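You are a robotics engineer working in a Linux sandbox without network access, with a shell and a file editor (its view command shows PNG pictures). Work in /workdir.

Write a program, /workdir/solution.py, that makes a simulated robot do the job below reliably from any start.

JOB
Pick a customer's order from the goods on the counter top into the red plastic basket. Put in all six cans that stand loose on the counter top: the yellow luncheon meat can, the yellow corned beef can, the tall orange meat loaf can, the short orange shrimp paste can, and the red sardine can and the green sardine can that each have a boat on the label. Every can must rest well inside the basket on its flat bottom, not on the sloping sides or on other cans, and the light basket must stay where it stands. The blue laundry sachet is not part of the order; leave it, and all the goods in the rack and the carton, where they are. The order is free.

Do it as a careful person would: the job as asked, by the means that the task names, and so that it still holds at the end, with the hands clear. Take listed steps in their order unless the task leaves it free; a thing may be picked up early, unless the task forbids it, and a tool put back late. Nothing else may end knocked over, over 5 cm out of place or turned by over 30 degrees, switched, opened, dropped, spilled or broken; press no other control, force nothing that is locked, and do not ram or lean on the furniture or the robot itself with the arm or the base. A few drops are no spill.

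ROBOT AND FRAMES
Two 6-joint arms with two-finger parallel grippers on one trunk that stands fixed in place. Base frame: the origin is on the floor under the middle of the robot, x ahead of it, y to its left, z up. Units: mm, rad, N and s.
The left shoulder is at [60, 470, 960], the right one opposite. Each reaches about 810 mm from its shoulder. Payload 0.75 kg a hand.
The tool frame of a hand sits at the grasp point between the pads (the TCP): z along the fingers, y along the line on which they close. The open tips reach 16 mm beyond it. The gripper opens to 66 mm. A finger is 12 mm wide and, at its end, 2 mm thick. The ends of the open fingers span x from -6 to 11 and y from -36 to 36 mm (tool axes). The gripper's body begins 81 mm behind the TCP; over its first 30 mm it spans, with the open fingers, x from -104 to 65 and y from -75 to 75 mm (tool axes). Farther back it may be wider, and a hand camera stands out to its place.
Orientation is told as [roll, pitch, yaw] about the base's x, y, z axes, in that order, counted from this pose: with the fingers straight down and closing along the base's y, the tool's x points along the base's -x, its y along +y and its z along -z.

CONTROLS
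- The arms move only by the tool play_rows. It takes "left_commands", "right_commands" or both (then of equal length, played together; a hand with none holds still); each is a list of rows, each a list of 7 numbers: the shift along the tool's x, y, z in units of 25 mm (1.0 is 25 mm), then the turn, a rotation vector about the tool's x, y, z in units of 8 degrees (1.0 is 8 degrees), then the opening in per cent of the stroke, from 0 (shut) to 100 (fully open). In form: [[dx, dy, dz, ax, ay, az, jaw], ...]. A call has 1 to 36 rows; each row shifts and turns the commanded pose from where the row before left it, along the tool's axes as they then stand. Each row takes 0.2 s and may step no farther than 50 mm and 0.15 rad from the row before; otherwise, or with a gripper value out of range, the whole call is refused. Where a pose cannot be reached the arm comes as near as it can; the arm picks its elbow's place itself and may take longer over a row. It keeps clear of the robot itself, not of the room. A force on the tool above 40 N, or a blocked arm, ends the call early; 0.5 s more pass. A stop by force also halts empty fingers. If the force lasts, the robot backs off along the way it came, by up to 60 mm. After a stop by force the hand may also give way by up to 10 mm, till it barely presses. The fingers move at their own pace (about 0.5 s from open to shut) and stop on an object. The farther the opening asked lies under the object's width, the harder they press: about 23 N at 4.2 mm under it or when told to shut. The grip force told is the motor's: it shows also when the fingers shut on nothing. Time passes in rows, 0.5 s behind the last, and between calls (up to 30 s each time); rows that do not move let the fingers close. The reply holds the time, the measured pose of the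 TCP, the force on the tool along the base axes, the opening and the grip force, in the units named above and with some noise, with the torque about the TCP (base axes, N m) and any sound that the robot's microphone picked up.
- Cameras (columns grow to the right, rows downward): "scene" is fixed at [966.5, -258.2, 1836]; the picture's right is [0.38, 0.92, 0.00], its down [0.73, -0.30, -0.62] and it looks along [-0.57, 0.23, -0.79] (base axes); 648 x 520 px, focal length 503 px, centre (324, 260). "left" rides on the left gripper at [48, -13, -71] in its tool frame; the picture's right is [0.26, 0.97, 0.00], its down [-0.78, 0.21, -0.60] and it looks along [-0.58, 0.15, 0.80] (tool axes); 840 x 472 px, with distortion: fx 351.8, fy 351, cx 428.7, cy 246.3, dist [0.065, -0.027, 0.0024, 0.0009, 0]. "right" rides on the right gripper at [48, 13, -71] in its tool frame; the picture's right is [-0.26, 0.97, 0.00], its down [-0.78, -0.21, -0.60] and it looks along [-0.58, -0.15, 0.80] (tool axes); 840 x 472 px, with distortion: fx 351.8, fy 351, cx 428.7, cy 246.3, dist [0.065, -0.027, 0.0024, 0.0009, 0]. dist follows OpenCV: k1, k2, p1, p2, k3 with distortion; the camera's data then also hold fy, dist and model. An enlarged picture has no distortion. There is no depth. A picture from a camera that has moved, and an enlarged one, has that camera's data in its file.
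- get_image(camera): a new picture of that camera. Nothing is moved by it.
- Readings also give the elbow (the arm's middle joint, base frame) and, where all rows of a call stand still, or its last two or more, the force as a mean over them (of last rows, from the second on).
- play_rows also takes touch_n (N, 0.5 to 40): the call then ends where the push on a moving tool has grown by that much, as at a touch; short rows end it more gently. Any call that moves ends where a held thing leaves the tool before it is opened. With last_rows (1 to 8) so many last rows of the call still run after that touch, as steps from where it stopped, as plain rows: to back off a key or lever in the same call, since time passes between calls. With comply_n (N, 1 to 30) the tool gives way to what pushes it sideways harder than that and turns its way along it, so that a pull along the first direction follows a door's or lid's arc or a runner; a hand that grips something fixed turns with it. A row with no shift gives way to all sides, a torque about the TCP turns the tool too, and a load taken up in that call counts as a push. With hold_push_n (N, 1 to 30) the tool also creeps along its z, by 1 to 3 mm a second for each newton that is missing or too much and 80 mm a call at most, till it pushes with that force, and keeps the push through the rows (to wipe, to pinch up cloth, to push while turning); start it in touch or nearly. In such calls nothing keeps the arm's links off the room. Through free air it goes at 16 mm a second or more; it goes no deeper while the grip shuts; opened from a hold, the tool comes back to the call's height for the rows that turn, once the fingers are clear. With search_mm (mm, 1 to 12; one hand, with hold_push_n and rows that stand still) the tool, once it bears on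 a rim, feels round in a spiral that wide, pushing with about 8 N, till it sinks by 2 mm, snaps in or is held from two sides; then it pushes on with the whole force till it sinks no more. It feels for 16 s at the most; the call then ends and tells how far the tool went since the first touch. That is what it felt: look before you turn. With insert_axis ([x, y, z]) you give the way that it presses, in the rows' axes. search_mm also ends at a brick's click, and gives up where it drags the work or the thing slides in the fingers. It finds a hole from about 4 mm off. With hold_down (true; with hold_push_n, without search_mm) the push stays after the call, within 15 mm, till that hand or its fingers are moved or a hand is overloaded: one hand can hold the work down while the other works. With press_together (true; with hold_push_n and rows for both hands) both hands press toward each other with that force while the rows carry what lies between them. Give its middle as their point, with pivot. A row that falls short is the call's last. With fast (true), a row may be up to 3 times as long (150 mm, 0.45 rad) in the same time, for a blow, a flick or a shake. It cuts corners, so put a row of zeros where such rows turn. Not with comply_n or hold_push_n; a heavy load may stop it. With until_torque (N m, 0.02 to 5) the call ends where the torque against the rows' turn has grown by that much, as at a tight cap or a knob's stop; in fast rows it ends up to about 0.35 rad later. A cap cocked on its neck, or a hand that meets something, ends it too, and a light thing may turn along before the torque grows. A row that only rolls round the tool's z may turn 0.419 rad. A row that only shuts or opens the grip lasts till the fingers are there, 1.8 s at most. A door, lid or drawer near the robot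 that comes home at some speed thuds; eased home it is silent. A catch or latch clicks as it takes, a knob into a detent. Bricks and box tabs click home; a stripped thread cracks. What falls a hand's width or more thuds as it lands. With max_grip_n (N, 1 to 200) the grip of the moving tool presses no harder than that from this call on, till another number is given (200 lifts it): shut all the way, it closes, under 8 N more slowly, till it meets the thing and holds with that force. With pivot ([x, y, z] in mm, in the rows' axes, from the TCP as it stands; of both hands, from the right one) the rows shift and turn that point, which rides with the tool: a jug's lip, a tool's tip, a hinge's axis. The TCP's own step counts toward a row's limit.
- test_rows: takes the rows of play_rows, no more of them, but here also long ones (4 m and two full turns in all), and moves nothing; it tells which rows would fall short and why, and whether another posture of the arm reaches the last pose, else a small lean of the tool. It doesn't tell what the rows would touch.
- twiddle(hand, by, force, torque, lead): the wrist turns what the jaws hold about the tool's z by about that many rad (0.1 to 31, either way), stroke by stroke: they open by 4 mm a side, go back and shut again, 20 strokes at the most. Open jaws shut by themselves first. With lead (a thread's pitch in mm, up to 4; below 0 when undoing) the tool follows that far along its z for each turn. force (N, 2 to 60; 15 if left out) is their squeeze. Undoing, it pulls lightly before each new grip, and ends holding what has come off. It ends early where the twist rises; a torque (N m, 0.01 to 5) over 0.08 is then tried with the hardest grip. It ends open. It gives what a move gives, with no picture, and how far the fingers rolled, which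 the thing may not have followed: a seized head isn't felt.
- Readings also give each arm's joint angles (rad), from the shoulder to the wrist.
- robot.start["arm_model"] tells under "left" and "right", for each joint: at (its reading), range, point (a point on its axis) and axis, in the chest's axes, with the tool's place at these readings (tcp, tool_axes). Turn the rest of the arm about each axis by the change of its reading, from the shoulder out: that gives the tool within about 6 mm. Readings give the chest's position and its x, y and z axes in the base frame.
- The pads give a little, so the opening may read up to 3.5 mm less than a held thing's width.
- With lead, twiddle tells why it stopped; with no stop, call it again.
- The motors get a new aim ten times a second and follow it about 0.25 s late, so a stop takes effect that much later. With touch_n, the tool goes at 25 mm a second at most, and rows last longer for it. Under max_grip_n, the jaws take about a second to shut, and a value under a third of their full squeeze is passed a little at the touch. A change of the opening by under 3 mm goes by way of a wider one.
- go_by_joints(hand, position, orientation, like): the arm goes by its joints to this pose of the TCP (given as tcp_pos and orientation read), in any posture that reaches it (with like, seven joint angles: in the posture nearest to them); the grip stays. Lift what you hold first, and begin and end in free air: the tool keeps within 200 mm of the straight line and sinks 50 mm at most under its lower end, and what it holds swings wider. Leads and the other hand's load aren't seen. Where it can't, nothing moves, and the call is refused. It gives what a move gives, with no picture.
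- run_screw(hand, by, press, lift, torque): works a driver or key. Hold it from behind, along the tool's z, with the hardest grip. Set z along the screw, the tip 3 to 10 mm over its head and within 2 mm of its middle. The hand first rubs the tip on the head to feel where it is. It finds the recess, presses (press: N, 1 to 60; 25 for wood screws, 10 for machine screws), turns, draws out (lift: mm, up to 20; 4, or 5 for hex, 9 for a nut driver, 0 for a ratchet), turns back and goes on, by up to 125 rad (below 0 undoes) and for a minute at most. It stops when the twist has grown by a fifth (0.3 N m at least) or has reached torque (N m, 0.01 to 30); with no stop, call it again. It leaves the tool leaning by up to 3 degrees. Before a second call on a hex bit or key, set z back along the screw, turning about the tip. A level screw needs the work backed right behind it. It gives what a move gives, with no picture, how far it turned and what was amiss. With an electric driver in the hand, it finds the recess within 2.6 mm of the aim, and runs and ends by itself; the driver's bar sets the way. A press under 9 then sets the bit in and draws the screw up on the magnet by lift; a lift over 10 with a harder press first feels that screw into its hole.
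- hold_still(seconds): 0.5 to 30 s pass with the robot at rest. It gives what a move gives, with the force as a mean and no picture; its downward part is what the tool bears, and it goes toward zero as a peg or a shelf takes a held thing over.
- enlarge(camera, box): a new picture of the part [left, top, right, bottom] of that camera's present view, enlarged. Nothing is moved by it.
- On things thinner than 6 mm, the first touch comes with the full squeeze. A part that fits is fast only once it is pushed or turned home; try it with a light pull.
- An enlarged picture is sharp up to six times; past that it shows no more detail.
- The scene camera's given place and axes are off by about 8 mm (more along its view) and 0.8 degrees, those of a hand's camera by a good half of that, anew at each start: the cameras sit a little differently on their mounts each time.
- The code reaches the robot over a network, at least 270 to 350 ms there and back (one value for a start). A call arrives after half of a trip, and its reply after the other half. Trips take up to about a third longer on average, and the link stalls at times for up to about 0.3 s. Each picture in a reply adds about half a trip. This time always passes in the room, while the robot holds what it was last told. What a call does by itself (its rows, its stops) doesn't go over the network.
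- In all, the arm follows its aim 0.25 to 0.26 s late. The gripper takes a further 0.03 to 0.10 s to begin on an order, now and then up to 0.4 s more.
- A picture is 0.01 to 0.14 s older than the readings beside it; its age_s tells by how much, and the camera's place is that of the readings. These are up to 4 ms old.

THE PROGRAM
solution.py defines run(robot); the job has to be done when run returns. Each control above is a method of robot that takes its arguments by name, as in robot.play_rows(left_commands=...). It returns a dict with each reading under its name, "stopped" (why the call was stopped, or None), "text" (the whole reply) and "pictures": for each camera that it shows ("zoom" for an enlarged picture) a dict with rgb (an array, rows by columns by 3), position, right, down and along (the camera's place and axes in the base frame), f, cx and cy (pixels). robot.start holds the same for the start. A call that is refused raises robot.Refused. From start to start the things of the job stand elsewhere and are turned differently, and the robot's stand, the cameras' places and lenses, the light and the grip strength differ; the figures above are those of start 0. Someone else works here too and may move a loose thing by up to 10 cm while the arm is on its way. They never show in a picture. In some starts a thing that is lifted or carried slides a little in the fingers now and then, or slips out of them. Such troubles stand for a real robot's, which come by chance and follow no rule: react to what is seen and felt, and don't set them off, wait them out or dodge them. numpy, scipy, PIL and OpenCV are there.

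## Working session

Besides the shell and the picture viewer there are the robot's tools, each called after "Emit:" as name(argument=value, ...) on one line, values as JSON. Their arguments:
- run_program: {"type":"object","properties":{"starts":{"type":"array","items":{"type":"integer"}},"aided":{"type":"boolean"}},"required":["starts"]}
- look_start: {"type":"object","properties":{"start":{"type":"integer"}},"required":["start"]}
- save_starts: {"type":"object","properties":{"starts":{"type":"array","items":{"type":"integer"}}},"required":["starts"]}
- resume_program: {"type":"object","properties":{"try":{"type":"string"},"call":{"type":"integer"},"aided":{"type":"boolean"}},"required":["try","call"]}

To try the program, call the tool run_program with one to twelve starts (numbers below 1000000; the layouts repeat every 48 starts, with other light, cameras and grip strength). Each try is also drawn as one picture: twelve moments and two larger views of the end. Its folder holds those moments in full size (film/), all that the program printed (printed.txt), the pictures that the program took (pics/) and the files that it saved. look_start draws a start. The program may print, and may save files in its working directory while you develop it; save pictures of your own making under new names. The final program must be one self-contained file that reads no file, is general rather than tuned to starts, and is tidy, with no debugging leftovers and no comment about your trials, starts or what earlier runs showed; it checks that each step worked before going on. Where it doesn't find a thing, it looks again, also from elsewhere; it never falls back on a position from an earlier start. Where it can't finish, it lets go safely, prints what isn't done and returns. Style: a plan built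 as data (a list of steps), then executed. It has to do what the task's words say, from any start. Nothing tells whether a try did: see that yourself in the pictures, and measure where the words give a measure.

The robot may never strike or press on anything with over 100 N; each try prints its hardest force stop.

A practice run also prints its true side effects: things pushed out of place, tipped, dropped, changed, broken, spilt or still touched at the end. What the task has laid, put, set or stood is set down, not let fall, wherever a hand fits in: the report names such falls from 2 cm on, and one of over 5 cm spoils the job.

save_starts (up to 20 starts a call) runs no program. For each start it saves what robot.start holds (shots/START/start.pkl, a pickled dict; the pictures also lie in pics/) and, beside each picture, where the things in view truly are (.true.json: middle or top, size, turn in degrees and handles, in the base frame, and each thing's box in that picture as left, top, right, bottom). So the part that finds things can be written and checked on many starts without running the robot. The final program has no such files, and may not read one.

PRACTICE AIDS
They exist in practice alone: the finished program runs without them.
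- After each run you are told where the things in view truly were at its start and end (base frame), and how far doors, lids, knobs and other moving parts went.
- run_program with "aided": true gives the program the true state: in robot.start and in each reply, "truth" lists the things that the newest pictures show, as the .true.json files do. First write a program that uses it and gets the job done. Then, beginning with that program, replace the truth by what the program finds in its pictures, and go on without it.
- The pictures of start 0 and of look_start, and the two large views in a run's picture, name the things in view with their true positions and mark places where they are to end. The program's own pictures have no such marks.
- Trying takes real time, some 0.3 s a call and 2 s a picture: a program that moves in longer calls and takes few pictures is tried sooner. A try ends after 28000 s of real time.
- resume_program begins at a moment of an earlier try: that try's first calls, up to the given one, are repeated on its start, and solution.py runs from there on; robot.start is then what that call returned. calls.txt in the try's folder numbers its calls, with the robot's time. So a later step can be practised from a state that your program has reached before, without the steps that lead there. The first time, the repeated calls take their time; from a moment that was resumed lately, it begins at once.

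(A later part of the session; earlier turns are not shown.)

```bash
cd /workdir && head -75 runs/023_start28/notes.txt | cut -c1-260; ls runs/023_start28 runs/023_start28/pics | head -60
```

```text
  look_at 11 [456.3  94.4] left
  look_at 15 [456.3  94.4] right
FIX 20 basket [450.1  86. ] 350 (array([449.,  90.]), -8.0) carton [658.6 502.3] [655. 500.] sachet [768.1  41.7] shift [-6.2 -8.4 -0.8] drift {'left': array([ 0.2, -0.6,  0. ]), 'right': array([-0.2,  0.6,  0. ])} twist [array([ 3.4,  1.5, -0.2]), array([ 1.6
  look_at 25 [ 386.1 -245. ] None
SURVEY 29 t63 cpu24 green[386, -241] e2; orange[501, -318] e6; short[653, -98] e6; red[608, 270] e3; yellow[375, 457] e4; yellow[371, 372] e4 | scores [0.8, 0.77, 0.73, 0.72, 0.66, 0.65]
PLAN 29 cpu58 [('r', 'short', 'short[365, -125]'), ('l', 'short', 'short[486, 35]P'), ('l', 'red', 'red[534, 77]P'), ('r', 'green', 'green[423, 137]P'), ('l', 'yellow', 'yellow[486, 119]P'), ('r', 'orange', 'orange[423, 59]P'), ('l', 'yellow', 'yellow[369, 95]
PLAN 29 cpu58 [('l', 'red', 'red[512, 270]'), ('r', 'short', 'short[365, -125]'), ('l', 'short', 'short[486, 35]P'), ('l', 'red', 'red[534, 77]P'), ('r', 'green', 'green[423, 137]P'), ('l', 'yellow', 'yellow[486, 119]P'), ('r', 'orange', 'orange[423, 59]P'), (
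MOVE 29 t63 left red[608, 270] [ 0. 63.  0.] -> red[512, 270] [ 0. 63.  0.] depth 42.0 0.0 slant drawn
   loc 31 d11 clear 0.50 moved [ 3.2 -1.1 -1.4] lid-tcp [ 88.9   0.6 -99.4] err [-0.8 -0.3  0.5] ('seen-true', array([ 5.4, -5.2, -1.6]))
   loc 36 d7 clear 0.54 moved [-10.4 -18.9   5.7] lid-tcp [ 40.2 -15.8  22.9] err [-1.9 -1.2  0.5] ('seen-true', array([ -5.9, -25.1,   4.1]))
   loc 38 d4 clear 0.62 moved [ 0.5 -1.1 -0.3] lid-tcp [46.8 -2.3 18.8] err [ 0.9  1.1 -1.6] ('seen-true', array([ -5.3, -25.4,   3.8]))
   loc 40 d4 clear 0.57 moved [-1.5  4.  -0.9] lid-tcp [ 0.4  6.6 40.8] err [-1.  -1.1 -1.3] ('seen-true', array([ -7.4, -21.1,   2.9]))
   loc 42 d4 clear 0.68 moved [ 0.2 -5.1  0.4] lid-tcp [47.1 -6.8 16.4] err [ 0.8  0.7 -0.2] ('seen-true', array([ -7.8, -26.5,   3.3]))
   loc 44 d4 clear 0.64 moved [ 0.8 -0.2  0.2] lid-tcp [51.1 -0.2 17.5] err [-0.3  1.  -0.4] ('seen-true', array([ -7.2, -26.5,   3.5]))
   loc 46 d4 clear 0.53 moved [-0.   4.4 -0.6] lid-tcp [ 1.   6.5 41.8] err [-0.9 -1.  -0.9] ('seen-true', array([ -6.4, -21. ,   2.9]))
   loc 48 d4 clear 0.66 moved [ 0.3 -5.1  0.8] lid-tcp [47.4 -6.6 16.9] err [0.7 0.6 0.1] ('seen-true', array([ -7.2, -26.5,   3.7]))
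   loc 50 d4 clear 0.64 moved [0.7 0.4 0.3] lid-tcp [49.8 -0.3 17. ] err [0.3 1.6 0.4] ('seen-true', array([ -7. , -25.9,   4. ]))
   loc 52 d4 clear 0.57 moved [-0.2  4.2 -1.1] lid-tcp [ 1.   6.8 42.1] err [-0.8 -0.8 -0.7] ('seen-true', array([ -6.7, -20.7,   2.9]))
!! 52 Trouble: the fingers could not be set round the red can.
SURVEY 62 t149 cpu77 orange[501, -318] e6; red[611, 267] e4; short[653, -98] e6; yellow[375, 457] e4; yellow[371, 372] e4; green[386, -245] e5 | scores [0.88, 0.88, 0.83, 0.76, 0.75, 0.69]
PLAN 62 cpu107 [('r', 'short', 'short[365, -125]'), ('l', 'short', 'short[477, 35]P'), ('l', 'yellow', 'yellow[534, 68]P'), ('r', 'orange', 'orange[426, 134]P'), ('l', 'yellow', 'yellow[489, 116]P'), ('r', 'green', 'green[414, 53]P'), ('l', 'red', 'red[369, 10
PLAN 62 cpu107 [('l', 'red', 'red[515, 267]'), ('r', 'short', 'short[365, -125]'), ('l', 'short', 'short[477, 35]P'), ('l', 'yellow', 'yellow[534, 68]P'), ('r', 'orange', 'orange[426, 134]P'), ('l', 'yellow', 'yellow[489, 116]P'), ('r', 'green', 'green[414, 53
MOVE 62 t149 left red[611, 267] [ 0. 57.  0.] -> red[515, 267] [ 0. 57.  0.] depth 54.0 10.0 slant drawn
   loc 64 d11 clear 0.52 moved [ 3.8 -1.1 -1.5] lid-tcp [ 89.5   2.9 -98.9] err [-1.5 -2.2 -0.1] ('seen-true', array([ 6.3, -5.5, -1.8]))
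   loc 69 d7 clear 0.56 moved [-12.4 -17.8   6.9] lid-tcp [ 42.1 -15.8  25.9] err [-0.8 -0.4  0.3] ('seen-true', array([ -6.8, -23.8,   5.1]))
   loc 71 d4 clear 0.63 moved [ 2.3 -1.1 -0.1] lid-tcp [54.9 -2.1 17.4] err [1.3 1.1 1.4] ('seen-true', array([ -4.7, -25.1,   5. ]))
   loc 73 d4 clear 0.63 moved [0.3 0.5 0.2] lid-tcp [55.9  1.1 19.4] err [0.7 1.2 0.8] ('seen-true', array([ -4.6, -24.7,   5.1]))
   loc 75 d4 clear 0.57 moved [-2.5  4.  -2.2] lid-tcp [ 8.   6.9 48.4] err [-0.7 -0.9 -1.3] ('seen-true', array([ -6.6, -20.4,   3. ]))
   loc 77 d4 clear 0.63 moved [ 1.3 -4.4  2.6] lid-tcp [52.5 -6.3 19.5] err [1.4 1.5 0.4] ('seen-true', array([ -6. , -25. ,   5.6]))
   loc 79 d4 clear 0.62 moved [ 0.8  0.  -0.1] lid-tcp [56.1  1.5 19.3] err [ 0.3  0.8 -0.3] ('seen-true', array([ -5.5, -24.9,   5.5]))
   loc 81 d4 clear 0.54 moved [-2.3  4.5 -2.3] lid-tcp [ 8.2  6.6 47. ] err [-1.7 -0.8 -1. ] ('seen-true', array([ -6.5, -20.4,   3.3]))
   loc 83 d4 clear 0.62 moved [ 1.7 -4.5  2.2] lid-tcp [51.2 -5.2 19.9] err [ 1.9  0.5 -0.1] ('seen-true', array([ -5.6, -25.1,   5.4]))
   loc 85 d4 clear 0.63 moved [ 1.  -0.1 -0. ] lid-tcp [56.1  0.4 18.6] err [ 0.8  0.9 -0.2] ('seen-true', array([ -5.1, -25.1,   5.4]))
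!! 85 Trouble: the fingers could not be set round the red can.
SURVEY 95 t239 cpu130 red[611, 267] e4; orange[501, -318] e6; short[653, -98] e6; yellow[375, 457] e4; yellow[371, 372] e4; green[386, -245] e5 | scores [0.88, 0.87, 0.83, 0.76, 0.75, 0.68]
PLAN 95 cpu160 [('r', 'short', 'short[365, -125]'), ('l', 'short', 'short[477, 35]P'), ('l', 'yellow', 'yellow[531, 68]P'), ('r', 'green', 'green[429, 137]P'), ('r', 'orange', 'orange[411, 53]P'), ('l', 'yellow', 'yellow[492, 119]P'), ('l', 'red', 'red[369, 10
PLAN 95 cpu160 [('l', 'red', 'red[515, 267]'), ('r', 'short', 'short[365, -125]'), ('l', 'short', 'short[477, 35]P'), ('l', 'yellow', 'yellow[531, 68]P'), ('r', 'green', 'green[429, 137]P'), ('r', 'orange', 'orange[411, 53]P'), ('l', 'yellow', 'yellow[492, 119
MOVE 95 t239 left red[611, 267] [ 0. 57.  0.] -> red[515, 267] [ 0. 57.  0.] depth 54.0 10.0 slant drawn
   loc 97 d11 clear 0.52 moved [ 3.5 -0.8 -1.3] lid-tcp [ 88.1   2.  -97.8] err [-0.1 -1.5 -1. ] ('seen-true', array([ 5.4, -5.6, -1.5]))
   loc 102 d7 clear 0.56 moved [-11.5 -17.5   6.8] lid-tcp [ 43.4 -15.5  26. ] err [-1.1  0.4  0.1] ('seen-true', array([ -7.4, -23.7,   5.3]))
   loc 104 d4 clear 0.63 moved [ 1.8 -1.3 -0.5] lid-tcp [54.9 -2.1 18.2] err [ 1.   1.7 -0. ] ('seen-true', array([ -5.6, -25. ,   4.7]))
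   loc 106 d4 clear 0.54 moved [-1.6  4.  -1.2] lid-tcp [ 9.5  7.2 48.3] err [-1.1 -0.9 -1. ] ('seen-true', array([ -6.7, -20.4,   3.5]))
   loc 108 d4 clear 0.62 moved [ 1.9 -4.3  1.9] lid-tcp [53.3 -4.8 18.9] err [2.  0.7 0.6] ('seen-true', array([ -5.1, -24.6,   5.4]))
   loc 110 d4 clear 0.63 moved [ 0.4  0.2 -0.6] lid-tcp [56.8  0.1 18.2] err [0.5 1.6 0.3] ('seen-true', array([ -5.1, -24.3,   4.8]))
   loc 112 d4 clear 0.57 moved [-2.2  4.4 -1.5] lid-tcp [ 9.   7.2 48.2] err [-1.5 -0.4 -0.9] ('seen-true', array([ -5.9, -19.9,   3.3]))
   loc 114 d4 clear 0.62 moved [ 1.5 -5.   1.9] lid-tcp [52.4 -5.2 18.8] err [1.3 0.6 0.8] ('seen-true', array([ -5.1, -25. ,   5.2]))
   loc 116 d4 clear 0.63 moved [0.2 0.7 0.5] lid-tcp [55.8  0.7 18.9] err [0.2 1.4 1. ] ('seen-true', array([ -5.3, -24.4,   5.7]))
   loc 118 d4 clear 0.55 moved [-1.7  3.5 -2. ] lid-tcp [ 8.7  7.  46.9] err [-1.4 -1.1  0.6] ('seen-true', array([ -5.6, -20.6,   3.6]))
!! 118 Trouble: the fingers could not be set round the red can.
SURVEY 128 t330 cpu182 red[612, 266] e4; orange[501, -318] e6; short[653, -98] e6; yellow[375, 457] e4; yellow[371, 372] e4; green[386, -245] e5 | scores [0.88, 0.88, 0.83, 0.76, 0.75, 0.67]
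PLAN 128 cpu212 [('r', 'short', 'short[380, -110]'), ('l', 'short', 'short[483, 38]P'), ('l', 'yellow', 'yellow[534, 74]P'), ('r', 'green', 'green[426, 134]P'), ('l', 'yellow', 'yellow[489, 119]P'), ('r', 'orange', 'orange[420, 62]P')]
MOVE 128 t330 right short[653, -98] [30. 53.  0.] -> short[380, -110] [20. 53.  0.] depth 14.0 0.0  
   loc 130 d11 clear 0.72 moved [ 2.2  2.6 -1.3] lid-tcp [ 155.6    1.  -130.6] err [-0.7 -0.5 -1.7] ('seen-true', array([ 2.1, -2.2, -1.3]))
   loc 135 d7 clear 0.77 moved [ 2.4 -3.6 -0.4] lid-tcp [ 13.9  -3.9 -30. ] err [-0.2 -2.2 -3.1] ('seen-true', array([ 4.8, -5.8, -1.7]))
   loc 137 d4 clear 0.77 moved [-0.5 -0.2  0.6] lid-tcp [ 12.5  -2.8 -28.2] err [-1.8  0.3 -3.3] ('seen-true', array([ 4.3, -6. , -1.1]))
   loc 139 d4 clear 0.75 moved [ 0.   0.1 -0.6] lid-tcp [ 12.9  -0.6 -25.6] err [-2.   1.1 -7.4] ('seen-true', array([ 4.3, -5.8, -1.7]))
   loc 141 d4 clear 0.71 moved [0.7 0.  0.2] lid-tcp [-0.5  0.2 12.6] err [-1.   1.1 -3.4] ('seen-true', array([ 4.5, -6. , -1.6]))
   shut 142 w 52.3 F [0.5 1.6 3.7]
   load 144 clear 0.83 foot moved [ 0.   0.2 -0.1] axis [0.7 0.1 0. ]  err [0.2 0.1 1.5] w 52.3 ('true-read', array([-4. ,  4.7,  2.6]), 'tilt', 2)
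   load 146 clear 0.80 foot moved [ 0.1  0.1 -0.1] axis [ 0.3 -0.2 -0. ]  err [ 0.  -1.   3.9] w 52.3 ('true-read', array([-4.7,  5.5,  3.1]), 'tilt', 2)
   load 149 clear 0.73 foot moved [4.1 0.8 0.8] axis [-0.7 -0.4 -0. ]  err [ 0.5 -1.7  2.8] w 52.3 ('true-read', array([-6.1,  8.2,  1.1]), 'tilt', 2)
   open 150 place [ 384.1 -110.9  919.1] err [ 2.  -1.1  7.9] F [-0.3  0.7  9.9]
SURVEY 160 t418 cpu231 orange[501, -318] e6; red[612, 266] e4; short[376, -108] e5; yellow[375, 457] e4; yellow[371, 372] e4; green[386, -245] e5 | scores [0.88, 0.88, 0.85, 0.76, 0.75, 0.68]
MOVE 160 t418 left short[380, -110] [-30.  47.   0.] -> short[483, 38]P [-50.  47.   0.] depth 14.0 0.0  
   loc 162 d11 clear 0.66 moved [-0.  -6.7 -0.9] lid-tcp [ 134.9   -1.2 -131.9] err [-2.6  0.4  0. ] ('seen-true', array([ -0.5, -12.8,  -0.9]))
   loc 167 d7 clear 0.79 moved [-7.4 -0.4  7.9] lid-tcp [  7.5  -1.2 -21.6] err [-2.  -0.5 -3.9] ('seen-true', array([ -7.4, -14. ,   7. ]))
   loc 169 d4 clear 0.75 moved [-0.8  0.5  0.3] lid-tcp [-1.5 -0.3 13.6] err [-1.8  0.1 -3.2] ('seen-true', array([ -8.5, -13.4,   7.3]))
   shut 170 w 52.3 F [-3.9  6.6  3.2]
   load 172 clear 0.80 foot moved [-0.5 -0.3 -0.6] axis [1.7 1.2 0. ]  err [ 0.6  1.2 -3.4] w 52.3 ('true-read', array([ 5.1, 11.7, -8.7]), 'tilt', 3)
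   load 174 clear 0.76 foot moved [-0.6 -0.1 -0.7] axis [ 2.1  0.5 -0. ]  err [-1.  -0.9  1.6] w 52.3 ('true-read', array([ 4. ,  9.2, -3.7]), 'tilt', 2)
   load 179 clear 0.74 foot moved [-0.8  0.2 -0.6] axis [ 2.   0.5 -0. ]  err [ 0.4 -0.2  2.1] w 52.3 ('true-read', array([ 6.3, 10. , -4.1]), 'tilt', 2)
   open 180 place [478.9  34.7 927.4] err [ 2.3 -1.2 12.4] F [ 0.5 -0.6 11.5]
SURVEY 191 t476 cpu247 short[485, 37]P e8; red[612, 266] e4; orange[501, -318] e6; yellow[375, 457] e4; yellow[371, 372] e4; green[386, -245] e5 | scores [1.06, 0.88, 0.87, 0.76, 0.75, 0.69]
MOVE 191 t476 left yellow[375, 457] [-50.  47.   0.] -> yellow[534, 74]P [ 0. 47.  0.] depth 14.0 0.0  
   loc 193 d11 clear 0.71 moved [2.8 6.3 0.3] lid-tcp [ 88.9   7.  -99. ] err [-1.5 -0.6  1.8] ('seen-true', array([5.5, 2.5, 0.1]))
runs/023_start28:
calls.txt
film
film.png
locs.pkl
log.pkl
notes.txt
pics
printed.txt
solution.py

runs/023_start28/pics:
000_left.json
000_left.png
000_right.json
000_right.png
000_scene.json
000_scene.png
009_scene.json
009_scene.png
010_zoom.json
010_zoom.png
011_zoom.json
011_zoom.png
012_zoom.json
012_zoom.png
013_zoom.json
013_zoom.png
016_left.json
016_left.png
021_right.json
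021_right.png
025_scene.json
025_scene.png
026_scene.json
026_scene.png
027_zoom.json
027_zoom.png
028_zoom.json
028_zoom.png
029_zoom.json
029_zoom.png
030_zoom.json
030_zoom.png
033_right.json
033_right.png
038_left.json
038_left.png
039_scene.json
039_scene.png
044_left.json
044_left.png
046_left.json
046_left.png
049_left.json
049_left.png
052_left.json
052_left.png
054_left.json
054_left.png
```

```bash
cd /workdir && cat src/p4_arm.py src/p3c_eyes.py
```

```text
# ---------------------------------------------------------------- moving

def read_pose(reading, hand):
    turn = Rotation.from_euler("xyz", reading[f"{hand}_orientation"]).as_matrix()
    return np.array(reading[f"{hand}_tcp_pos"], float), turn @ tool_axes(0, 0)


class Arm:
    """Steers a point that rides with the tool: the TCP, or the foot of a held can.

    `pose` is the TCP and the tool angles last aimed at; `wish` holds those angles as they were
    asked for, before any leaning out for reach.
    """

    def __init__(self, robot, hand):
        self.robot, self.hand, self.reading = robot, hand, robot.start
        self.twist = np.eye(3)          # from the tool's axes as read to the true ones
        self.point, self.load_axis = np.zeros(3), np.zeros(3)
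        self.opening = STROKE
        self.start_afresh()

    def read(self, name):
        return np.array(self.reading[f"{self.hand}_{name}"], float)

    @property
    def tcp(self):
        return self.read("tcp_pos")

    @property
    def axes(self):
        return read_pose(self.reading, self.hand)[1] @ self.twist

    @property
    def place(self):
        """Where the steered point is, by the readings."""
        return self.tcp + self.axes @ self.point

    @property
    def aim(self):
        """Where the steered point is meant to be."""
        return self.pose[0] + tool_axes(*self.pose[1]) @ self.point

    @property
    def span(self):
        return length(posture(self.hand, *read_pose(self.reading, self.hand))[1])

    def holds(self):
        return self.opening == 0 and 2 * CAN_R - 8 < self.read("grip_width") < 2 * CAN_R + 4

    def bear(self, foot, axis):
        """From now on steers the foot of a can, which the fingers keep midway between them."""
        self.point, self.load_axis = (foot - self.tcp) @ self.axes * (1, 0, 1), unit(axis @ self.axes * (1, 0, 1))

    def clear_z(self, angles):
        """The height of the steered point at which the hand and its load pass over everything."""
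        axes = tool_axes(*angles)
        lowest = ((hand_points(STROKE, 9.0) - self.point) @ axes[2]).min() - 10
        return HOVER_Z + max(-lowest, CAN_R * length((axes @ self.load_axis)[:2]))

    def unwound(self, angles, place):
        ahead = bearing(self.hand, place)
        return np.r_[ahead + wrap(angles[0] - ahead), angles[1:]]

    def start_afresh(self):
        """Sets the command to the pose that is read, so that later rows start from a known one."""
        self.command, self.wish = read_pose(self.reading, self.hand), self.unwound(tool_angles(self.axes), self.tcp)
        self.pose, self.bends, self.lag = (self.tcp, self.wish), self.hinges(*self.command)[0], np.zeros(2)
        with suppress(self.robot.Refused):
            self.reading = self.robot.go_by_joints(
                hand=self.hand, position=self.tcp.tolist(), orientation=self.read("orientation").tolist(),
                like=self.read("joint angles").tolist())

    def hinges(self, tcp, axes):
        """The angles of shoulder and elbow in a pose, the elbow's place and the axis of both."""
        elbow, wrist, side = posture(self.hand, tcp, axes)
        upper, fore = (np.arctan2(dot(np.cross(UP, link), side), link[2]) for link in (elbow, wrist - elbow))
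        return np.array([upper, (fore - upper) % (2 * np.pi)]), SHOULDER[self.hand] + elbow, side

    def leaning_out(self, place, angles):
        """The pose that has the point at a place, leaning out no more than the reach needs."""
        yaw, tilt, roll = angles
        tilts = tilt + np.radians(np.arange(0, 25, 0.25)) * np.sign(np.cos(yaw - bearing(self.hand, place)) + tilt)
        axes = tool_axes(yaw, tilts, roll)
        tcps = place - axes @ self.point
        wrists = posture(self.hand, tcps, axes @ self.twist.T)[1]
        best = np.maximum(length(wrists), REACH).argmin()
        excess = max(length(wrists[best]) - REACH - 4, 0)
        return tcps[best] - excess * unit(wrists[best]), np.array([yaw, tilts[best], roll])

    def path(self, place, angles, speed):
        """Poses on the way to a place, one for each row. A long way is an arc round the shoulder."""
        shoulder, start = SHOULDER[self.hand][:2], self.aim
        polar = [(length(end[:2] - shoulder), bearing(self.hand, end), end[2]) for end in (start, place)]
        far = length(np.subtract(*polar) * (1, max(polar)[0], 1))
        share = np.linspace(0, 1, int(max(far / (0.2 * speed), length(angles - self.wish) / 0.09)) + 2)[1:, None]
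        share -= 0.5 * np.sin(2 * np.pi * share) / (2 * np.pi)
        out, way, z = (polar[0] + share * np.subtract(polar[1], polar[0])).T
        places = at_height(shoulder + out[:, None] * heading(way), z) if far > 130 else start + share * (place - start)
        return [self.leaning_out(*pose) for pose in zip(places, self.wish + share * (angles - self.wish))]

    def leading(self, tcp, angles):
        """The command for a pose. Shoulder and elbow trail theirs, by more when they lift."""
        axes = tool_axes(*angles) @ self.twist.T
        bends, elbow, side = self.hinges(tcp, axes)
        reach = length(tcp[:2] - SHOULDER[self.hand][:2]) / 1000
        least = np.array([0.003, 0.0]) + self.holds() * reach * np.array([0.012, 0.006])
        most = least + (0.007 + 0.06 * reach, 0.014)
        self.bends, self.lag = bends, np.clip(self.lag - 10 * (bends - self.bends), least, most)
        for centre, lag in ((elbow, self.lag[1]), (SHOULDER[self.hand], self.lag[0])):
            lift = rotation(-lag * side)
            tcp, axes = centre + lift @ (tcp - centre), lift @ axes
        return tcp, axes

    def rows_to(self, pose):
        (tcp, axes), self.command, self.pose = self.command, self.leading(*pose), pose
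        shift, turn = self.command[0] - tcp, Rotation.from_matrix(axes.T @ self.command[1]).as_rotvec()
        parts = int(max(length(shift) / 48, length(turn) / 0.145)) + 1
        return [np.r_[(axes @ rotation(turn * k / parts)).T @ shift / parts / 25, turn / parts / np.radians(8),
                      100 * self.opening / STROKE].tolist() for k in range(parts)]

    def play(self, poses):
        """Plays the poses as rows; returns why the arm stopped early, or None."""
        rows = [row for pose in poses for row in self.rows_to(pose)]
        for first in range(0, len(rows), 36):
            try:
                self.reading = self.robot.play_rows(**{f"{self.hand}_commands": rows[first:first + 36]})
                stopped = self.reading["stopped"] or next((key for key in self.reading if "out of reach" in key), None)
            except self.robot.Refused as refusal:
                stopped = str(refusal)
            if stopped:
                self.start_afresh()
                return stopped
        return None

    def grip(self, opening):
        self.opening, self.point, self.load_axis = opening, np.zeros(3), np.zeros(3)
        if self.play([self.pose] * 2):
            self.play([self.pose] * 2)

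    def go(self, place, angles=None, speed=150):
        """Moves the steered point. At full stretch friction alone can stop the arm, so there it goes on."""
        angles = self.wish if angles is None else self.unwound(angles, place)
        holding, nearest, patience = self.holds(), np.inf, 3
        while patience:
            poses, self.wish = self.path(place, angles, speed), angles
            stopped = self.play(poses)
            if holding and not self.holds():
                raise Trouble("the can slipped out of the fingers")
            gap = length(place - self.place) + 100 * length(angles - self.wish)
            if not stopped or gap < 10:
                self.wish = angles
                return
            patience = patience - (gap > nearest - 8) if self.span > REACH - 25 else 0
            nearest, speed = min(nearest, gap), min(speed, 60)
        raise Stopped(f"the {self.hand} arm was stopped: {stopped}")

    def creep(self, place, angles=None, speed=45):
        """A short move near things, aimed off by what the arm missed last time."""
        self.go(place + np.clip(self.aim - self.place, -5, 5), angles, speed)

    def rise(self, z):
        """Straight up, till the readings show that height."""
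        for _ in range(3):
            if self.place[2] < z - 6:
                self.go(self.aim + UP * (z - self.place[2]), speed=90)

    def sink(self, place, speed=45):
        """Down to a place; tells whether it got there. Friction yields to a second push, a solid thing does not."""
        with suppress(Stopped):
            self.creep(place, speed=speed)
            for _ in range(3):
                height = self.place[2]
                if height > place[2] + 16:
                    self.go(self.aim - 12 * UP, speed=25)
                if self.place[2] > height - 4:
                    break
        return self.place[2] < place[2] + 18

    def overlook(self, point, z):
        """Holds the open hand at a height, with a point in the clear part of its camera's picture."""
        yaw, tilts = bearing(self.hand, point), np.arange(-0.3, 0.9, 0.02)
        axes = tool_axes(yaw, tilts)
        camera = axes @ CAMERA
        back = (z + camera[:, 2] - point[2]) * np.tan(tilts + 0.42)
        tcps = at_height(point[:2] - back[:, None] * heading(yaw) - camera[:, :2], z)
        cramped = dot(tcps[:, :2] - SHOULDER[self.hand][:2], heading(yaw)) < 215
        best = (abs(tilts - 0.3) + np.maximum(stretch(self.hand, tcps, axes) - REACH + 25, 0) + 100 * cramped).argmin()
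        self.go(tcps[best], np.array([yaw, tilts[best], 0]), speed=220)

    def park(self):
        """Up and aside, over the robot's own base and out of the scene camera's way."""
        yaw = -1.45 if self.hand == "left" else 1.45
        persist(self.rise, self.clear_z(self.wish) + 25)
        persist(self.go, np.r_[SHOULDER[self.hand][:2] + 215 * heading(yaw), PARK_Z], np.array([yaw, 0.1, 0]), 220)
        self.start_afresh()


class Eyes:
    """Takes the pictures, and keeps what is known of how the cameras truly sit."""

    def __init__(self, robot, arms, rng):
        self.robot, self.rng = robot, rng
        self.shift = np.zeros(3)                                # of the scene camera
        self.drift = {hand: np.zeros(3) for hand in HANDS}      # from surveyed places to an arm's readings
        self.mounts = {}
        for hand, arm in arms.items():
            view = View(robot.start["pictures"][hand])
            tcp, axes = read_pose(robot.start, hand)
            view.carry(axes.T, -tcp @ axes)
            shift, _ = best_fit(3, partial(finger_score, view), np.zeros(3), (6, 6, 6), 3.5, rng)
            self.mounts[hand] = view.position + shift, view.axes

    def scene_view(self, sharp=True):
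        """The scene camera's view; a sharp one is put together from its enlarged quarters."""
        picture = self.robot.get_image(camera="scene")["pictures"]["scene"]
        if sharp:
            whole = np.float32(picture["rgb"])
            high, wide = whole.shape[0] // 2, whole.shape[1] // 2
            rgb = np.zeros((4 * high, 4 * wide, 3), np.float32)
            for top, left in product((high, 0), (wide, 0)):
                picture = self.robot.enlarge(camera="scene", box=[left, top, left + wide, top + high])["pictures"]["zoom"]
                part = np.float32(picture["rgb"])
                gain = np.median((whole[top:top + high, left:left + wide] + 1) / (part[::2, ::2] + 1))
                rgb[2 * top:2 * (top + high), 2 * left:2 * (left + wide)] = part * gain
            picture = {**picture, "rgb": rgb}
        view = View(picture)
        view.position += self.shift
        return view

    def hand_view(self, arm):
        """A hand camera's view, placed by the arm's readings, with the fingers blanked out."""
        view = View(self.robot.get_image(camera=arm.hand)["pictures"][arm.hand])
        view.position, view.axes = self.mounts[arm.hand]
        for finger in finger_edges(arm.read("grip_width"), 62):
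            view.ignore(finger.reshape(-1, 3))
        view.carry(arm.axes, arm.tcp)
        return view

    def level_view(self, arm):
        """A hand's view from high up, levelled by the room's edges, and the turn that this took."""
        view = self.hand_view(arm)
        turn = view.levelling()
        view.carry(turn, arm.tcp - turn @ arm.tcp - self.drift[arm.hand])
        return view, turn

    def calibrate(self, arm, basket):
        """From a look at the basket, learns how far a hand is from where its readings put it."""
        view, turn = self.level_view(arm)
        pose, value = best_fit(3, partial(basket_score, view), np.r_[basket, 0], (9, 9, 0.05, 6),
                               view.scale(at_height(basket[:2], RIM_Z)), self.rng, rounds=18)
        if value < 0.35:
            raise NotThere(f"the {arm.hand} hand does not see the basket")
        arm.twist = arm.twist @ arm.axes.T @ turn @ arm.axes
        self.drift[arm.hand] += at_height(pose[:2] - basket[:2], 0)
        view.position -= np.r_[pose[:2] - basket[:2], pose[3]]
        return view

    def follow_basket(self, view, scene, slack):
        """The scene with the basket, and what it holds, where a view shows it to be more than `slack` off."""
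        pose = find_basket(view, 0.5, self.rng)
        if pose is None:
            return scene
        turn = wrap(2 * (pose[2] - scene.basket[2])) / 2
        if length(pose[:2] - scene.basket[:2]) + 20 * abs(turn) < slack:
            return scene
        cans = [replace(can, xy=pose[:2] + turned(can.xy - scene.basket[:2], turn)) if can.in_basket else can
                for can in scene.cans]
        return replace(scene, basket=pose[:3], cans=cans)

    def check_unmoved(self, scene):
        view = self.scene_view(sharp=False)
        if self.follow_basket(view, scene, 14) is not scene:
            raise Trouble("the basket has been moved")
        for can in scene.cans:
            if not can.in_basket and shows(view, can, "bare") > 0.75:
                raise Trouble(f"the {can.kind} can has been moved")

    def locate(self, arm, can, lid, axis, doubt, least=0.36):
        """The lid and the axis of a can before an open hand. A can found to lie the other way is marked so."""
        view, sway = self.hand_view(arm), (0.03, 0.03, 0.001) if can.upright else (0.07, 0.07, 0.02)
        finds = [pinpoint(view, can, lid, axis, (doubt, doubt, 4), sway, self.rng)]
        if finds[0][2] < 0.55:
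            finds.append(pinpoint(view, can, lid, axis, (14, 14, 6), sway, self.rng))
        lid, axis, clearness = max(finds, key=lambda found: found[2])
        if clearness < least:
            raise NotThere(f"the {arm.hand} hand does not see the {can.kind} can")
        if not can.upright and not can.ends_known:
            right = ends_are_right(view, lid, axis, can.height)
            can.ends_known = right is not None
            if can.ends_known and not right:
                can.lying += np.pi
                raise Trouble(f"the {can.kind} can lies the other way round")
        return lid, axis

    def follow_load(self, arm, can):
        """Brings the held can's place in the fingers up to date, where it is clearly seen to have slid down."""
        axis = arm.axes @ arm.load_axis
        lid, seen, clearness = pinpoint(self.hand_view(arm), can, arm.place + can.height * axis, axis,
                                        (2.5, 2.5, 9), 0.04 - 0.03 * abs(axis), self.rng)
        slide = (lid - can.height * seen - arm.place)[2]
        if clearness > 0.64 and abs(slide) > 3.5:
            arm.bear(arm.place + slide * UP, axis if axis[2] > 0.7 else seen)
```

```bash
cd /workdir && cat src/p0_head.py src/p1_geom.py; cat aid.py
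```

```text
"""Picks the six loose cans from the counter top into the red basket.

The counter is surveyed in pictures, a list of moves is planned from a model of
the arms and hands, and the moves are carried out one by one under the eye of
the hand cameras. The counter is surveyed again after every move; where it is
not as the plan expects, the rest is planned anew from what is seen.
"""
from collections import Counter
from contextlib import suppress
from dataclasses import dataclass, replace
from functools import lru_cache, partial
from itertools import product

import cv2
import numpy as np
from scipy.spatial import cKDTree
from scipy.spatial.transform import Rotation

# Sizes, in mm.
COUNTER_Z = 920.0
CAN_R = 27.0
TALL, SHORT = 87.5, 54.0
FLOOR_Z = COUNTER_Z + 3.0           # the basket's flat bottom
FLOOR_AXES = (123.0, 91.0)
RIM_AXES = (134.3, 99.5)
RIM_R = 3.5
RIM_Z = COUNTER_Z + 86.0
HANDLE_AXES = (133.0, 95.0)         # the handle lies folded on one half of the rim
HANDLE_Z = RIM_Z + 8.0
CARTON_HALF = (95.0, 125.0)
CARTON_Z = COUNTER_Z + 103.0
SIDE_FLAP, FRONT_FLAP = 95.0, 36.0  # how far they stand out

SHOULDER = {"left": np.array([60.0, 470.0, 960.0]), "right": np.array([60.0, -470.0, 960.0])}
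HANDS = tuple(SHOULDER)
ARM = 605.8                         # shoulder to wrist, stretched
REACH = 594.0                       # as far as it is stretched here
HAND = 200.0                        # wrist to TCP
STROKE = 66.0
GRIP_DEPTH = 14.0                   # of the TCP under the lid
CAMERA = np.array([48, 0, -71])     # in the tool frame
PARK_Z, LOOK_Z = 1120.0, 1165.0     # of the TCP
UP = np.array([0.0, 0.0, 1.0])

ORDER = ("yellow", "yellow", "orange", "short", "red", "green")


@dataclass(eq=False)
class Can:
    """A can on the counter or in the basket; if it lies, `lying` is the heading from foot to lid."""
    kind: str
    xy: np.ndarray
    in_basket: bool = False
    lying: float = None
    packed: bool = False            # set down on the basket's flat bottom
    ends_known: bool = False        # the pull tab has shown which end is the lid

    @property
    def upright(self):
        return self.lying is None

    @property
    def colour(self):
        return "orange" if self.kind == "short" else self.kind

    @property
    def height(self):
        return SHORT if self.kind == "short" else TALL

    @property
    def ground(self):
        return FLOOR_Z if self.in_basket else COUNTER_Z

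    @property
    def top(self):
        return self.ground + (self.height if self.upright else 2 * CAN_R)

    @property
    def middle(self):
        return at_height(self.xy, (self.ground + self.top) / 2)

    @property
    def axis(self):
        return UP if self.upright else at_height(heading(self.lying), 0)

    @property
    def lid(self):
        return self.middle + self.axis * self.height / 2

    @property
    def foot(self):
        return self.middle - self.axis * self.height / 2


@dataclass
class Scene:
    """What stands on the counter. The basket is (x, y, yaw); `bounds` outlines known counter.

    `snags` holds the hand, its place and its axes wherever a move has gone wrong.
    """
    basket: np.ndarray
    cans: list
    carton: np.ndarray = None
    sachet: np.ndarray = None
    bounds: np.ndarray = None
    snags: tuple = ()

    def nearest(self, can):
        return min(self.cans, key=lambda other: length(other.xy - can.xy))

    def swapping(self, can, *others):
        """The scene without a can, or with another in its stead."""
        gone = self.nearest(can)
        return replace(self, cans=[other for other in self.cans if other is not gone] + list(others))

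    def matches(self, other):
        return (len(self.cans) == len(other.cans) and (self.basket == other.basket).all()
                and all(length(other.nearest(can).lid - can.lid) < 5 for can in self.cans))


def lacking(cans):
    """The kinds in the order that some cans do not make up."""
    return list((Counter(ORDER) - Counter(can.kind for can in cans)).elements())


@dataclass
class Move:
    """One step of the plan: a hand takes a can and sets it down as `goal`.

    `pick` and `place` are the hand's yaw, tilt and roll. The TCP goes `depth` under the lid and
    stays `shy` of the can's axis. The hand comes from above, or, if `slanting`, along its fingers.
    A can that is `drawn` stays on the counter all the way.
    """
    hand: str
    can: Can
    pick: np.ndarray
    goal: Can
    place: np.ndarray
    depth: float = GRIP_DEPTH
    shy: float = 0.0
    slanting: bool = False
    drawn: bool = False


class Trouble(Exception):
    """A step did not go as planned."""


class Stopped(Trouble):
    """An arm did not get to the end of a move."""


class NotThere(Trouble):
    """A thing is not where it was taken to be."""


def persist(action, *arguments):
    """Does something, with two more tries where it runs into trouble."""
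    for _ in range(2):
        with suppress(Trouble):
            return action(*arguments)
    return action(*arguments)


# ---------------------------------------------------------------- geometry

def heading(yaw):
    return np.stack([np.cos(yaw), np.sin(yaw)], -1)


def turned(xy, yaw):
    x, y, c, s = xy[..., 0], xy[..., 1], np.cos(yaw), np.sin(yaw)
    return np.stack([c * x - s * y, s * x + c * y], -1)


def at_height(xy, z):
    xy = np.asarray(xy, float)
    return np.concatenate([xy, np.broadcast_to(z, xy.shape[:-1])[..., None]], -1)


def length(v):
    return np.linalg.norm(v, axis=-1)


def unit(v):
    return v / np.maximum(length(v), 1e-9)[..., None]


def dot(a, b):
    return (a * b).sum(-1)


def wrap(angle):
    return (angle + np.pi) % (2 * np.pi) - np.pi


def rotation(vector):
    return Rotation.from_rotvec(vector).as_matrix()


def turning(a, b):
    """The least rotation that takes one direction to another."""
    return rotation(unit(np.cross(a, b)) * np.arccos(np.clip(dot(a, b), -1, 1))[..., None])


def grid(*ranges):
    """All combinations of some ranges, one to a row."""
    return np.stack(np.meshgrid(*ranges, indexing="ij"), -1).reshape(-1, len(ranges)).astype(float)


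def line(a, b, count):
    share = np.linspace(0, 1, count)[:, None]
    return np.asarray(a)[..., None, :] * (1 - share) + np.asarray(b)[..., None, :] * share


def oval(pose, axes, count):
    """Points round an oval at (x, y) or (x, y, yaw)."""
    ring = heading(np.linspace(0, 2 * np.pi, count, endpoint=False)) * axes
    return pose[..., None, :2] + turned(ring, pose[..., 2:3].sum(-1, keepdims=True))


def depth_inside(pose, axes, xy):
    """How far points lie inside an oval (negative outside)."""
    local = turned(xy - pose[:2], -pose[2]) / axes
    return np.sign(1 - length(local)) * cKDTree(oval(pose, axes, 180)).query(xy)[0]


def tool_axes(yaw, tilt, roll=0.0):
    """The fingers lean by `tilt` from straight down toward `yaw`; without roll they close level."""
    angles = np.stack(np.broadcast_arrays(roll, -tilt, yaw), -1)
    matrices = Rotation.from_euler("xyz", angles.reshape(-1, 3)).as_matrix()
    return matrices.reshape(angles.shape + (3,)) * (-1, 1, -1)


def tool_angles(axes):
    return Rotation.from_matrix(axes * (-1, 1, -1)).as_euler("xyz")[..., ::-1] * (1, -1, 1)


def bearing(hand, xy):
    offset = xy[..., :2] - SHOULDER[hand][:2]
    return np.arctan2(offset[..., 1], offset[..., 0])


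def posture(hand, tcp, axes):
    """The elbow's and the wrist's place from the shoulder, and the level axis that the arm bends about."""
    wrist = tcp - HAND * axes[..., 2] - SHOULDER[hand]
    side = unit(np.cross(UP, wrist))
    sag = np.sqrt(np.maximum(ARM ** 2 - dot(wrist, wrist), 0))[..., None]
    return (wrist + sag * np.cross(unit(wrist), side)) / 2, wrist, side


def stretch(hand, tcp, axes):
    """Shoulder-to-wrist distance of a pose; beyond reach where a wrist joint would be cramped."""
    elbow, wrist, side = posture(hand, tcp, axes)
    forearm = unit(wrist - elbow)
    bend, hinge = dot(forearm, axes[..., 2]), unit(np.cross(forearm, axes[..., 2]))
    good = ((length(wrist[..., :2]) > 110) & (bend < 0.96) & (bend > -0.53)
            & (dot(hinge, side) > -0.2) & (dot(hinge, axes[..., 1]) > -0.85))
    return np.where(good, length(wrist), 2 * ARM)


@lru_cache(None)
def hand_points(opening, spacing):
    """Points on the skin of a hand, in its tool frame."""
    boxes = [((-55, -75, -110), (25, 75, -81)),         # body
             ((40, -27, -90), (65, 27, -66)),           # camera, of either hand
             ((-104, -25, -140), (-55, 25, -88)),       # block on the far side
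             ((-35, -35, -235), (35, 35, -110))]        # wrist
    for z, side in product(np.arange(16, -81, -spacing), (-1, 1)):
        grown = min((16 - z) / 66, 1)
        boxes.append(((-6 - 18 * grown, side * opening / 2, z),
                      (11 + 16 * grown, side * (opening / 2 + 2.5 + 22 * grown), z)))
    skins = []
    for low, high in boxes:
        points = grid(*(np.linspace(a, b, int(np.ceil(abs(b - a) / spacing)) + 1) for a, b in zip(low, high)))
        skins.append(points[((points == low) | (points == high)).any(1)])
    return np.vstack(skins)


GAP_CELL, GAP_HALF = 2.0, 120


@lru_cache(None)
def underside(tilt, opening):
    """Height of a hand's underside over the TCP, as a map seen from above."""
    points = hand_points(opening, 1.4) @ tool_axes(0, tilt).T
    cell = np.clip(np.rint(points[:, :2] / GAP_CELL).astype(int) + GAP_HALF, 0, 2 * GAP_HALF)
    heights = np.full((2 * GAP_HALF + 1,) * 2, 1e3)
    np.minimum.at(heights, tuple(cell.T), points[:, 2])
    return heights


@lru_cache(None)
def gap_table(tilt, opening, radius, rise):
    """Gap between a hand and a post whose top is `rise` over the TCP, by the post's place.

    Parts far from the TCP count as larger, since the hand's lean is not known well.
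    """
    heights = underside(tilt, opening)
    table = np.full(heights.shape, 60.0, np.float32)
    for above in range(-24, 41, 2):
        solid = (heights <= rise + above).astype(np.uint8)
        if solid.any():
            outside, inside = (cv2.distanceTransform(m, cv2.DIST_L2, 5) for m in (1 - solid, solid))
            aside = (outside - np.maximum(inside - 1, 0)) * GAP_CELL - radius
            table = np.minimum(table, corner_gap(aside, above))
    far = length(np.moveaxis(np.indices(table.shape), 0, -1) - GAP_HALF) * GAP_CELL
    return table - (0.05 * np.maximum(far - radius - 40, 0)).astype(np.float32)


def corner_gap(a, b):
    """Distance from a solid's corner, given the distances from its two faces."""
    return np.hypot(np.maximum(a, 0), np.maximum(b, 0)) + np.minimum(np.maximum(a, b), 0)


def hand_gap(xy, z, yaw, tilt, opening, posts, radius, top):
    """Smallest gap between a hand that comes down to (xy, z) and a set of like posts."""
    table = gap_table(float(tilt), opening, radius, round(top - z))
    local = turned((posts - xy[..., None, :]).astype(np.float32), np.float32(-yaw))
    cell = np.clip(np.rint(local / GAP_CELL).astype(int) + GAP_HALF, 0, 2 * GAP_HALF)
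    return table[cell[..., 0], cell[..., 1]].min(-1)


def carton_posts(carton):
    """The outline of the carton with its open flaps, seen from above."""
    x, y = CARTON_HALF
    half = np.array([(x, y + SIDE_FLAP), (-x, y + SIDE_FLAP), (-x, y), (-x - FRONT_FLAP, y)])
    corners = np.vstack([half, half[::-1] * (1, -1)])
    return carton + np.vstack([np.linspace(a, b, int(length(b - a) / 8) + 2) for a, b in zip(corners, corners[1:])])


def carton_gap(carton, points):
    """Distance of points from the carton: its box with the hanging front flap, and its side flaps.

    These are about level, and give a little to a push from below.
    """
    (x, y), (dx, dy, z) = CARTON_HALF, np.moveaxis(points - at_height(carton, CARTON_Z), -1, 0)
    box = corner_gap(corner_gap(abs(dx + FRONT_FLAP / 2) - x - FRONT_FLAP / 2, abs(dy) - y), z)
    flaps = corner_gap(corner_gap(abs(dx) - x, abs(dy) - y - SIDE_FLAP), abs(z - 4) - 8)
    return np.minimum(box, flaps)


def clearance(scene, points):
    """Distance of points from the basket, the carton and the cans."""
    z = points[..., 2]
    axes = np.add(FLOOR_AXES, np.clip((z[..., None] - FLOOR_Z) / (RIM_Z - FLOOR_Z), 0, 1) * np.subtract(RIM_AXES, FLOOR_AXES))
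    local = turned(points[..., :2] - scene.basket[:2], -scene.basket[2]) / axes
    wall = (length(local) - 1) / np.maximum(length(unit(local) / axes), 1e-3)
    gap = corner_gap(abs(wall) - RIM_R, z - HANDLE_Z)
    if scene.carton is not None:
        gap = np.minimum(gap, carton_gap(scene.carton, points))
    for can in scene.cans:
        along = dot(points - can.middle, can.axis)
        across = length(points - can.middle - along[..., None] * can.axis)
        gap = np.minimum(gap, corner_gap(across - CAN_R, abs(along) - can.height / 2))
    return gap


import sys, pickle, numpy as np, dev
sys.path.insert(0,'/workdir')
import main as M
np.set_printoptions(suppress=True,precision=1,linewidth=200)
class Spy:
    def __init__(s,robot):
        s.robot=robot; s.start=robot.start; s.Refused=robot.Refused; s.n=0; s.log=[]; s.things={}; s.notes=[]; s.locs=[]; s.sachet=None; s.absorb(robot.start); s.tag=''; s.t=0
    def absorb(s,r):
        T=r.get('truth',[]); b=[t for t in T if t['name']=='plastic basket']
        if b: s.things['basket']=b[0]
        c=dev.carton_of(T)
        for t in T:
            if 'sachet' in t['name'] and abs(t['centre'][2]-925)<8 and t['centre'][1]<250: s.sachet=t
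        if c is not None: s.things['carton']=c
        for t in T:
            if t['name'].endswith(' can') and 'fish' not in t['name']:
                n=t['name']
                if n.startswith('boat'):
                    if 'red' not in s.things and t['centre'][1]>s.things['basket']['centre'][1]: n='red'
                    elif 'green' not in s.things and t['centre'][1]<s.things['basket']['centre'][1]: n='green'
                    else:
                        two=[u for u in T if u['name']==t['name']]
                        d=lambda u,k: np.linalg.norm(np.array(u['centre'])-s.things[k]['centre']) if k in s.things else 1e4
                        n=min(('red','green'),key=lambda k:d(t,k))
                        if len(two)==2:
                            o=[u for u in two if u is not t][0]
                            if d(o,n)<d(t,n): n='green' if n=='red' else 'red'
                s.things[n]=t
    def __getattr__(s,name):
        def f(**k):
            r=getattr(s.robot,name)(**k); s.n+=1; s.absorb(r); s.t=r.get('time',s.t)
            e={a:b for a,b in r.items() if a not in('pictures','text','truth')}
            s.log.append(dict(n=s.n,call=name,args=k,reply=e,things=dict(s.things),tag=s.tag,sachet=s.sachet,truth=r.get('truth') if r.get('pictures') else None,pics={c:{a:b for a,b in p.items() if a!='rgb'} for c,p in r.get('pictures',{}).items()}))
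            if r.get('stopped') or any('out of reach' in k for k in r): log('   STOP',s.n,r.get('stopped'),[(k,r[k]) for k in r if 'out of reach' in k])
            snd=[l for l in r['text'].split('\n') if 'sound' in l or 'heard' in l]
            if snd: log('   SOUND',s.n,snd)
            return r
        return f
    def save(s): pickle.dump(s.log,open('log.pkl','wb')); pickle.dump(s.locs,open('locs.pkl','wb'))
def cans(spy): return {n:t for n,t in spy.things.items() if n not in('basket','carton')}

import time, traceback
def log(*a): print(*a,file=open('notes.txt','a'))
SPY=None
def desc(c): return '%s%s%s%s'%(c.kind,np.round(c.xy).astype(int).tolist(),'P' if c.packed else 'B' if c.in_basket else '','' if c.upright else ' lying %.0f%s'%(np.degrees(c.lying),'!' if c.ends_known else '?'))
def truth_of(can,near=None):
    C=[(n,t) for n,t in cans(SPY).items() if dev.KIND.get(n,n)==can.kind]
    if not C: return None
    xy=can.xy if near is None else near
    return min(C,key=lambda nt:np.linalg.norm(np.array(nt[1]['centre'][:2])-xy))[1]
def wrap(cls,name,before=None,after=None,tag=None):
    f=getattr(cls,name)
    def g(*a,**k):
        old=SPY.tag
        if tag: SPY.tag=tag(*a,**k) if callable(tag) else tag
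        if before: before(*a,**k)
        try: r=f(*a,**k)
        finally: SPY.tag=old
        if after: after(r,*a,**k)
        return r
    setattr(cls,name,g)
def install():
    M.print=lambda *a: (log('!!',SPY.n,*a),print(*a))
    def after_survey(r,p):
        out=[]
        for c in p.scene.cans:
            t=truth_of(c); out.append(desc(c)+('' if t is None else ' e%.0f'%np.linalg.norm(np.array(t['centre'][:2])-c.xy)+(' TILT%.0f'%t['tilt'] if t['tilt']>3 else '')))
        log('SURVEY',SPY.n,'t%.0f cpu%.0f'%(SPY.t,time.process_time()),'; '.join(out),'| scores',LAST.get('choose'))
    wrap(M.Picker,'survey',after=after_survey,tag='survey')
    def after_choose(r,s,least):
        if least==M.SEEN: LAST['choose']=[round(float(n.score),2) for n in r]
    wrap(M,'choose',after=after_choose)
    def after_fix(r,p):
        b=SPY.things.get('basket'); sc=p.scene
        log('FIX',SPY.n,'basket',sc.basket[:2],'%.0f'%np.degrees(sc.basket[2]),None if b is None else (np.array(b['centre'][:2]),b['yaw']),'carton',sc.carton,SPY.things.get('carton'),'sachet',sc.sachet,'shift',p.eyes.shift,'drift',p.eyes.drift,'twist',[np.degrees(M.Rotation.from_matrix(a.twist).as_rotvec()) for a in p.arms.values()])
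    wrap(M.Picker,'find_fixtures',after=after_fix,tag='fix')
    wrap(M.Picker,'look_at',before=lambda p,xy,hand=None:log('  look_at',SPY.n,xy,hand),tag='look')
    def before_move(p,m):
        LAST['move']=m
        log('MOVE',SPY.n,'t%.0f'%SPY.t,m.hand,desc(m.can),np.degrees(m.pick),'->',desc(m.goal),np.degrees(m.place),'depth',m.depth,m.shy,'slant'*m.slanting,'drawn'*m.drawn)
    wrap(M.Picker,'carry_out',before=before_move)
    def after_pin(r,view,can,lid,axis,doubt,sway,rng): LAST['pin']=(r,lid,axis); LAST.setdefault('pins',[]).append(r)
    wrap(M,'pinpoint',after=after_pin)
    def after_loc(r,e,arm,can,lid,axis,doubt,least=0):
        t=truth_of(can); l,a=r; c=max(p[2] for p in LAST['pins']); yaw=arm.wish[0]
        log('   loc',SPY.n,'d%d clear %.2f'%(doubt,c),'moved',l-lid,'lid-tcp',np.r_[M.turned((l-arm.place)[:2],-yaw),(l-arm.place)[2]],'err',arm.place-arm.aim,'' if t is None else ('seen-true',l-a*can.height/2-t['centre']))
    def before_loc(e,arm,can,lid,axis,doubt,least=0):
        LAST['pins']=[]; SPY.locs.append(dict(n=SPY.n+1,hand=arm.hand,mount=e.mounts[arm.hand],axes=arm.axes,tcp=arm.tcp,w=arm.read('grip_width'),can=M.replace(can),lid=lid,axis=axis,doubt=doubt))
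    wrap(M.Eyes,'locate',before=before_loc,after=after_loc,tag='locate')
    def after_fb(r,e,view,scene,slack):
        if r is not scene: log('   basket moved',SPY.n,slack,r.basket-scene.basket,np.degrees(r.basket[2]))
    wrap(M.Eyes,'follow_basket',after=after_fb)
    def before_load(e,arm,can): LAST['point']=arm.point.copy()
    def after_load(r,e,arm,can):
        (l,a,c),l0,a0=LAST['pin']; t=truth_of(can,arm.place[:2]); d=(l-can.height*a)-(l0-can.height*a0)
        log('   load',SPY.n,'clear %.2f'%c,'foot moved',d,'axis',np.degrees(a-a0),'TAKEN' if (arm.point!=LAST['point']).any() else '','err',arm.place-arm.aim,'w',arm.read('grip_width'),'' if t is None else ('true-read',np.array(t['centre'])-M.UP*can.height/2-arm.place,'tilt',t['tilt']))
    wrap(M.Eyes,'follow_load',before=before_load,after=after_load,tag='load')
    def before_grip(arm,opening):
        if opening: log('   open',SPY.n,'place',arm.place,'err',arm.place-arm.aim,'F',arm.read('contact_force'))
    def after_grip(r,arm,opening):
        if not opening: log('   shut',SPY.n,'w',arm.read('grip_width'),'F',arm.read('contact_force'))
    wrap(M.Arm,'grip',before=before_grip,after=after_grip)
    def after_plan(r,scene,rng): log('PLAN',SPY.n,'cpu%.0f'%time.process_time(),[(m.hand[0],m.can.kind,desc(m.goal)) for m in r])
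    wrap(M,'make_plan',after=after_plan)
    def verdict(p):
        b=SPY.things.get('basket')
        if b:
            b=np.array([*b['centre'][:2],np.radians(b['yaw'])])
            log('END t%.0f calls %d cpu %.0f'%(SPY.t,SPY.n,time.process_time()),[(dev.KIND.get(n,n),round(float(M.depth_inside(b,M.FLOOR_AXES,np.array(t['centre'][:2])))-27,1),t['tilt'],t['foot_top_z'][0]) for n,t in cans(SPY).items()])
    wrap(M.Picker,'report',before=verdict)
LAST={}
def run(robot):
    global SPY
    SPY=Spy(robot); install()
    try: M.run(SPY)
    except Exception:
        log(traceback.format_exc()); raise
    finally: SPY.save()
```

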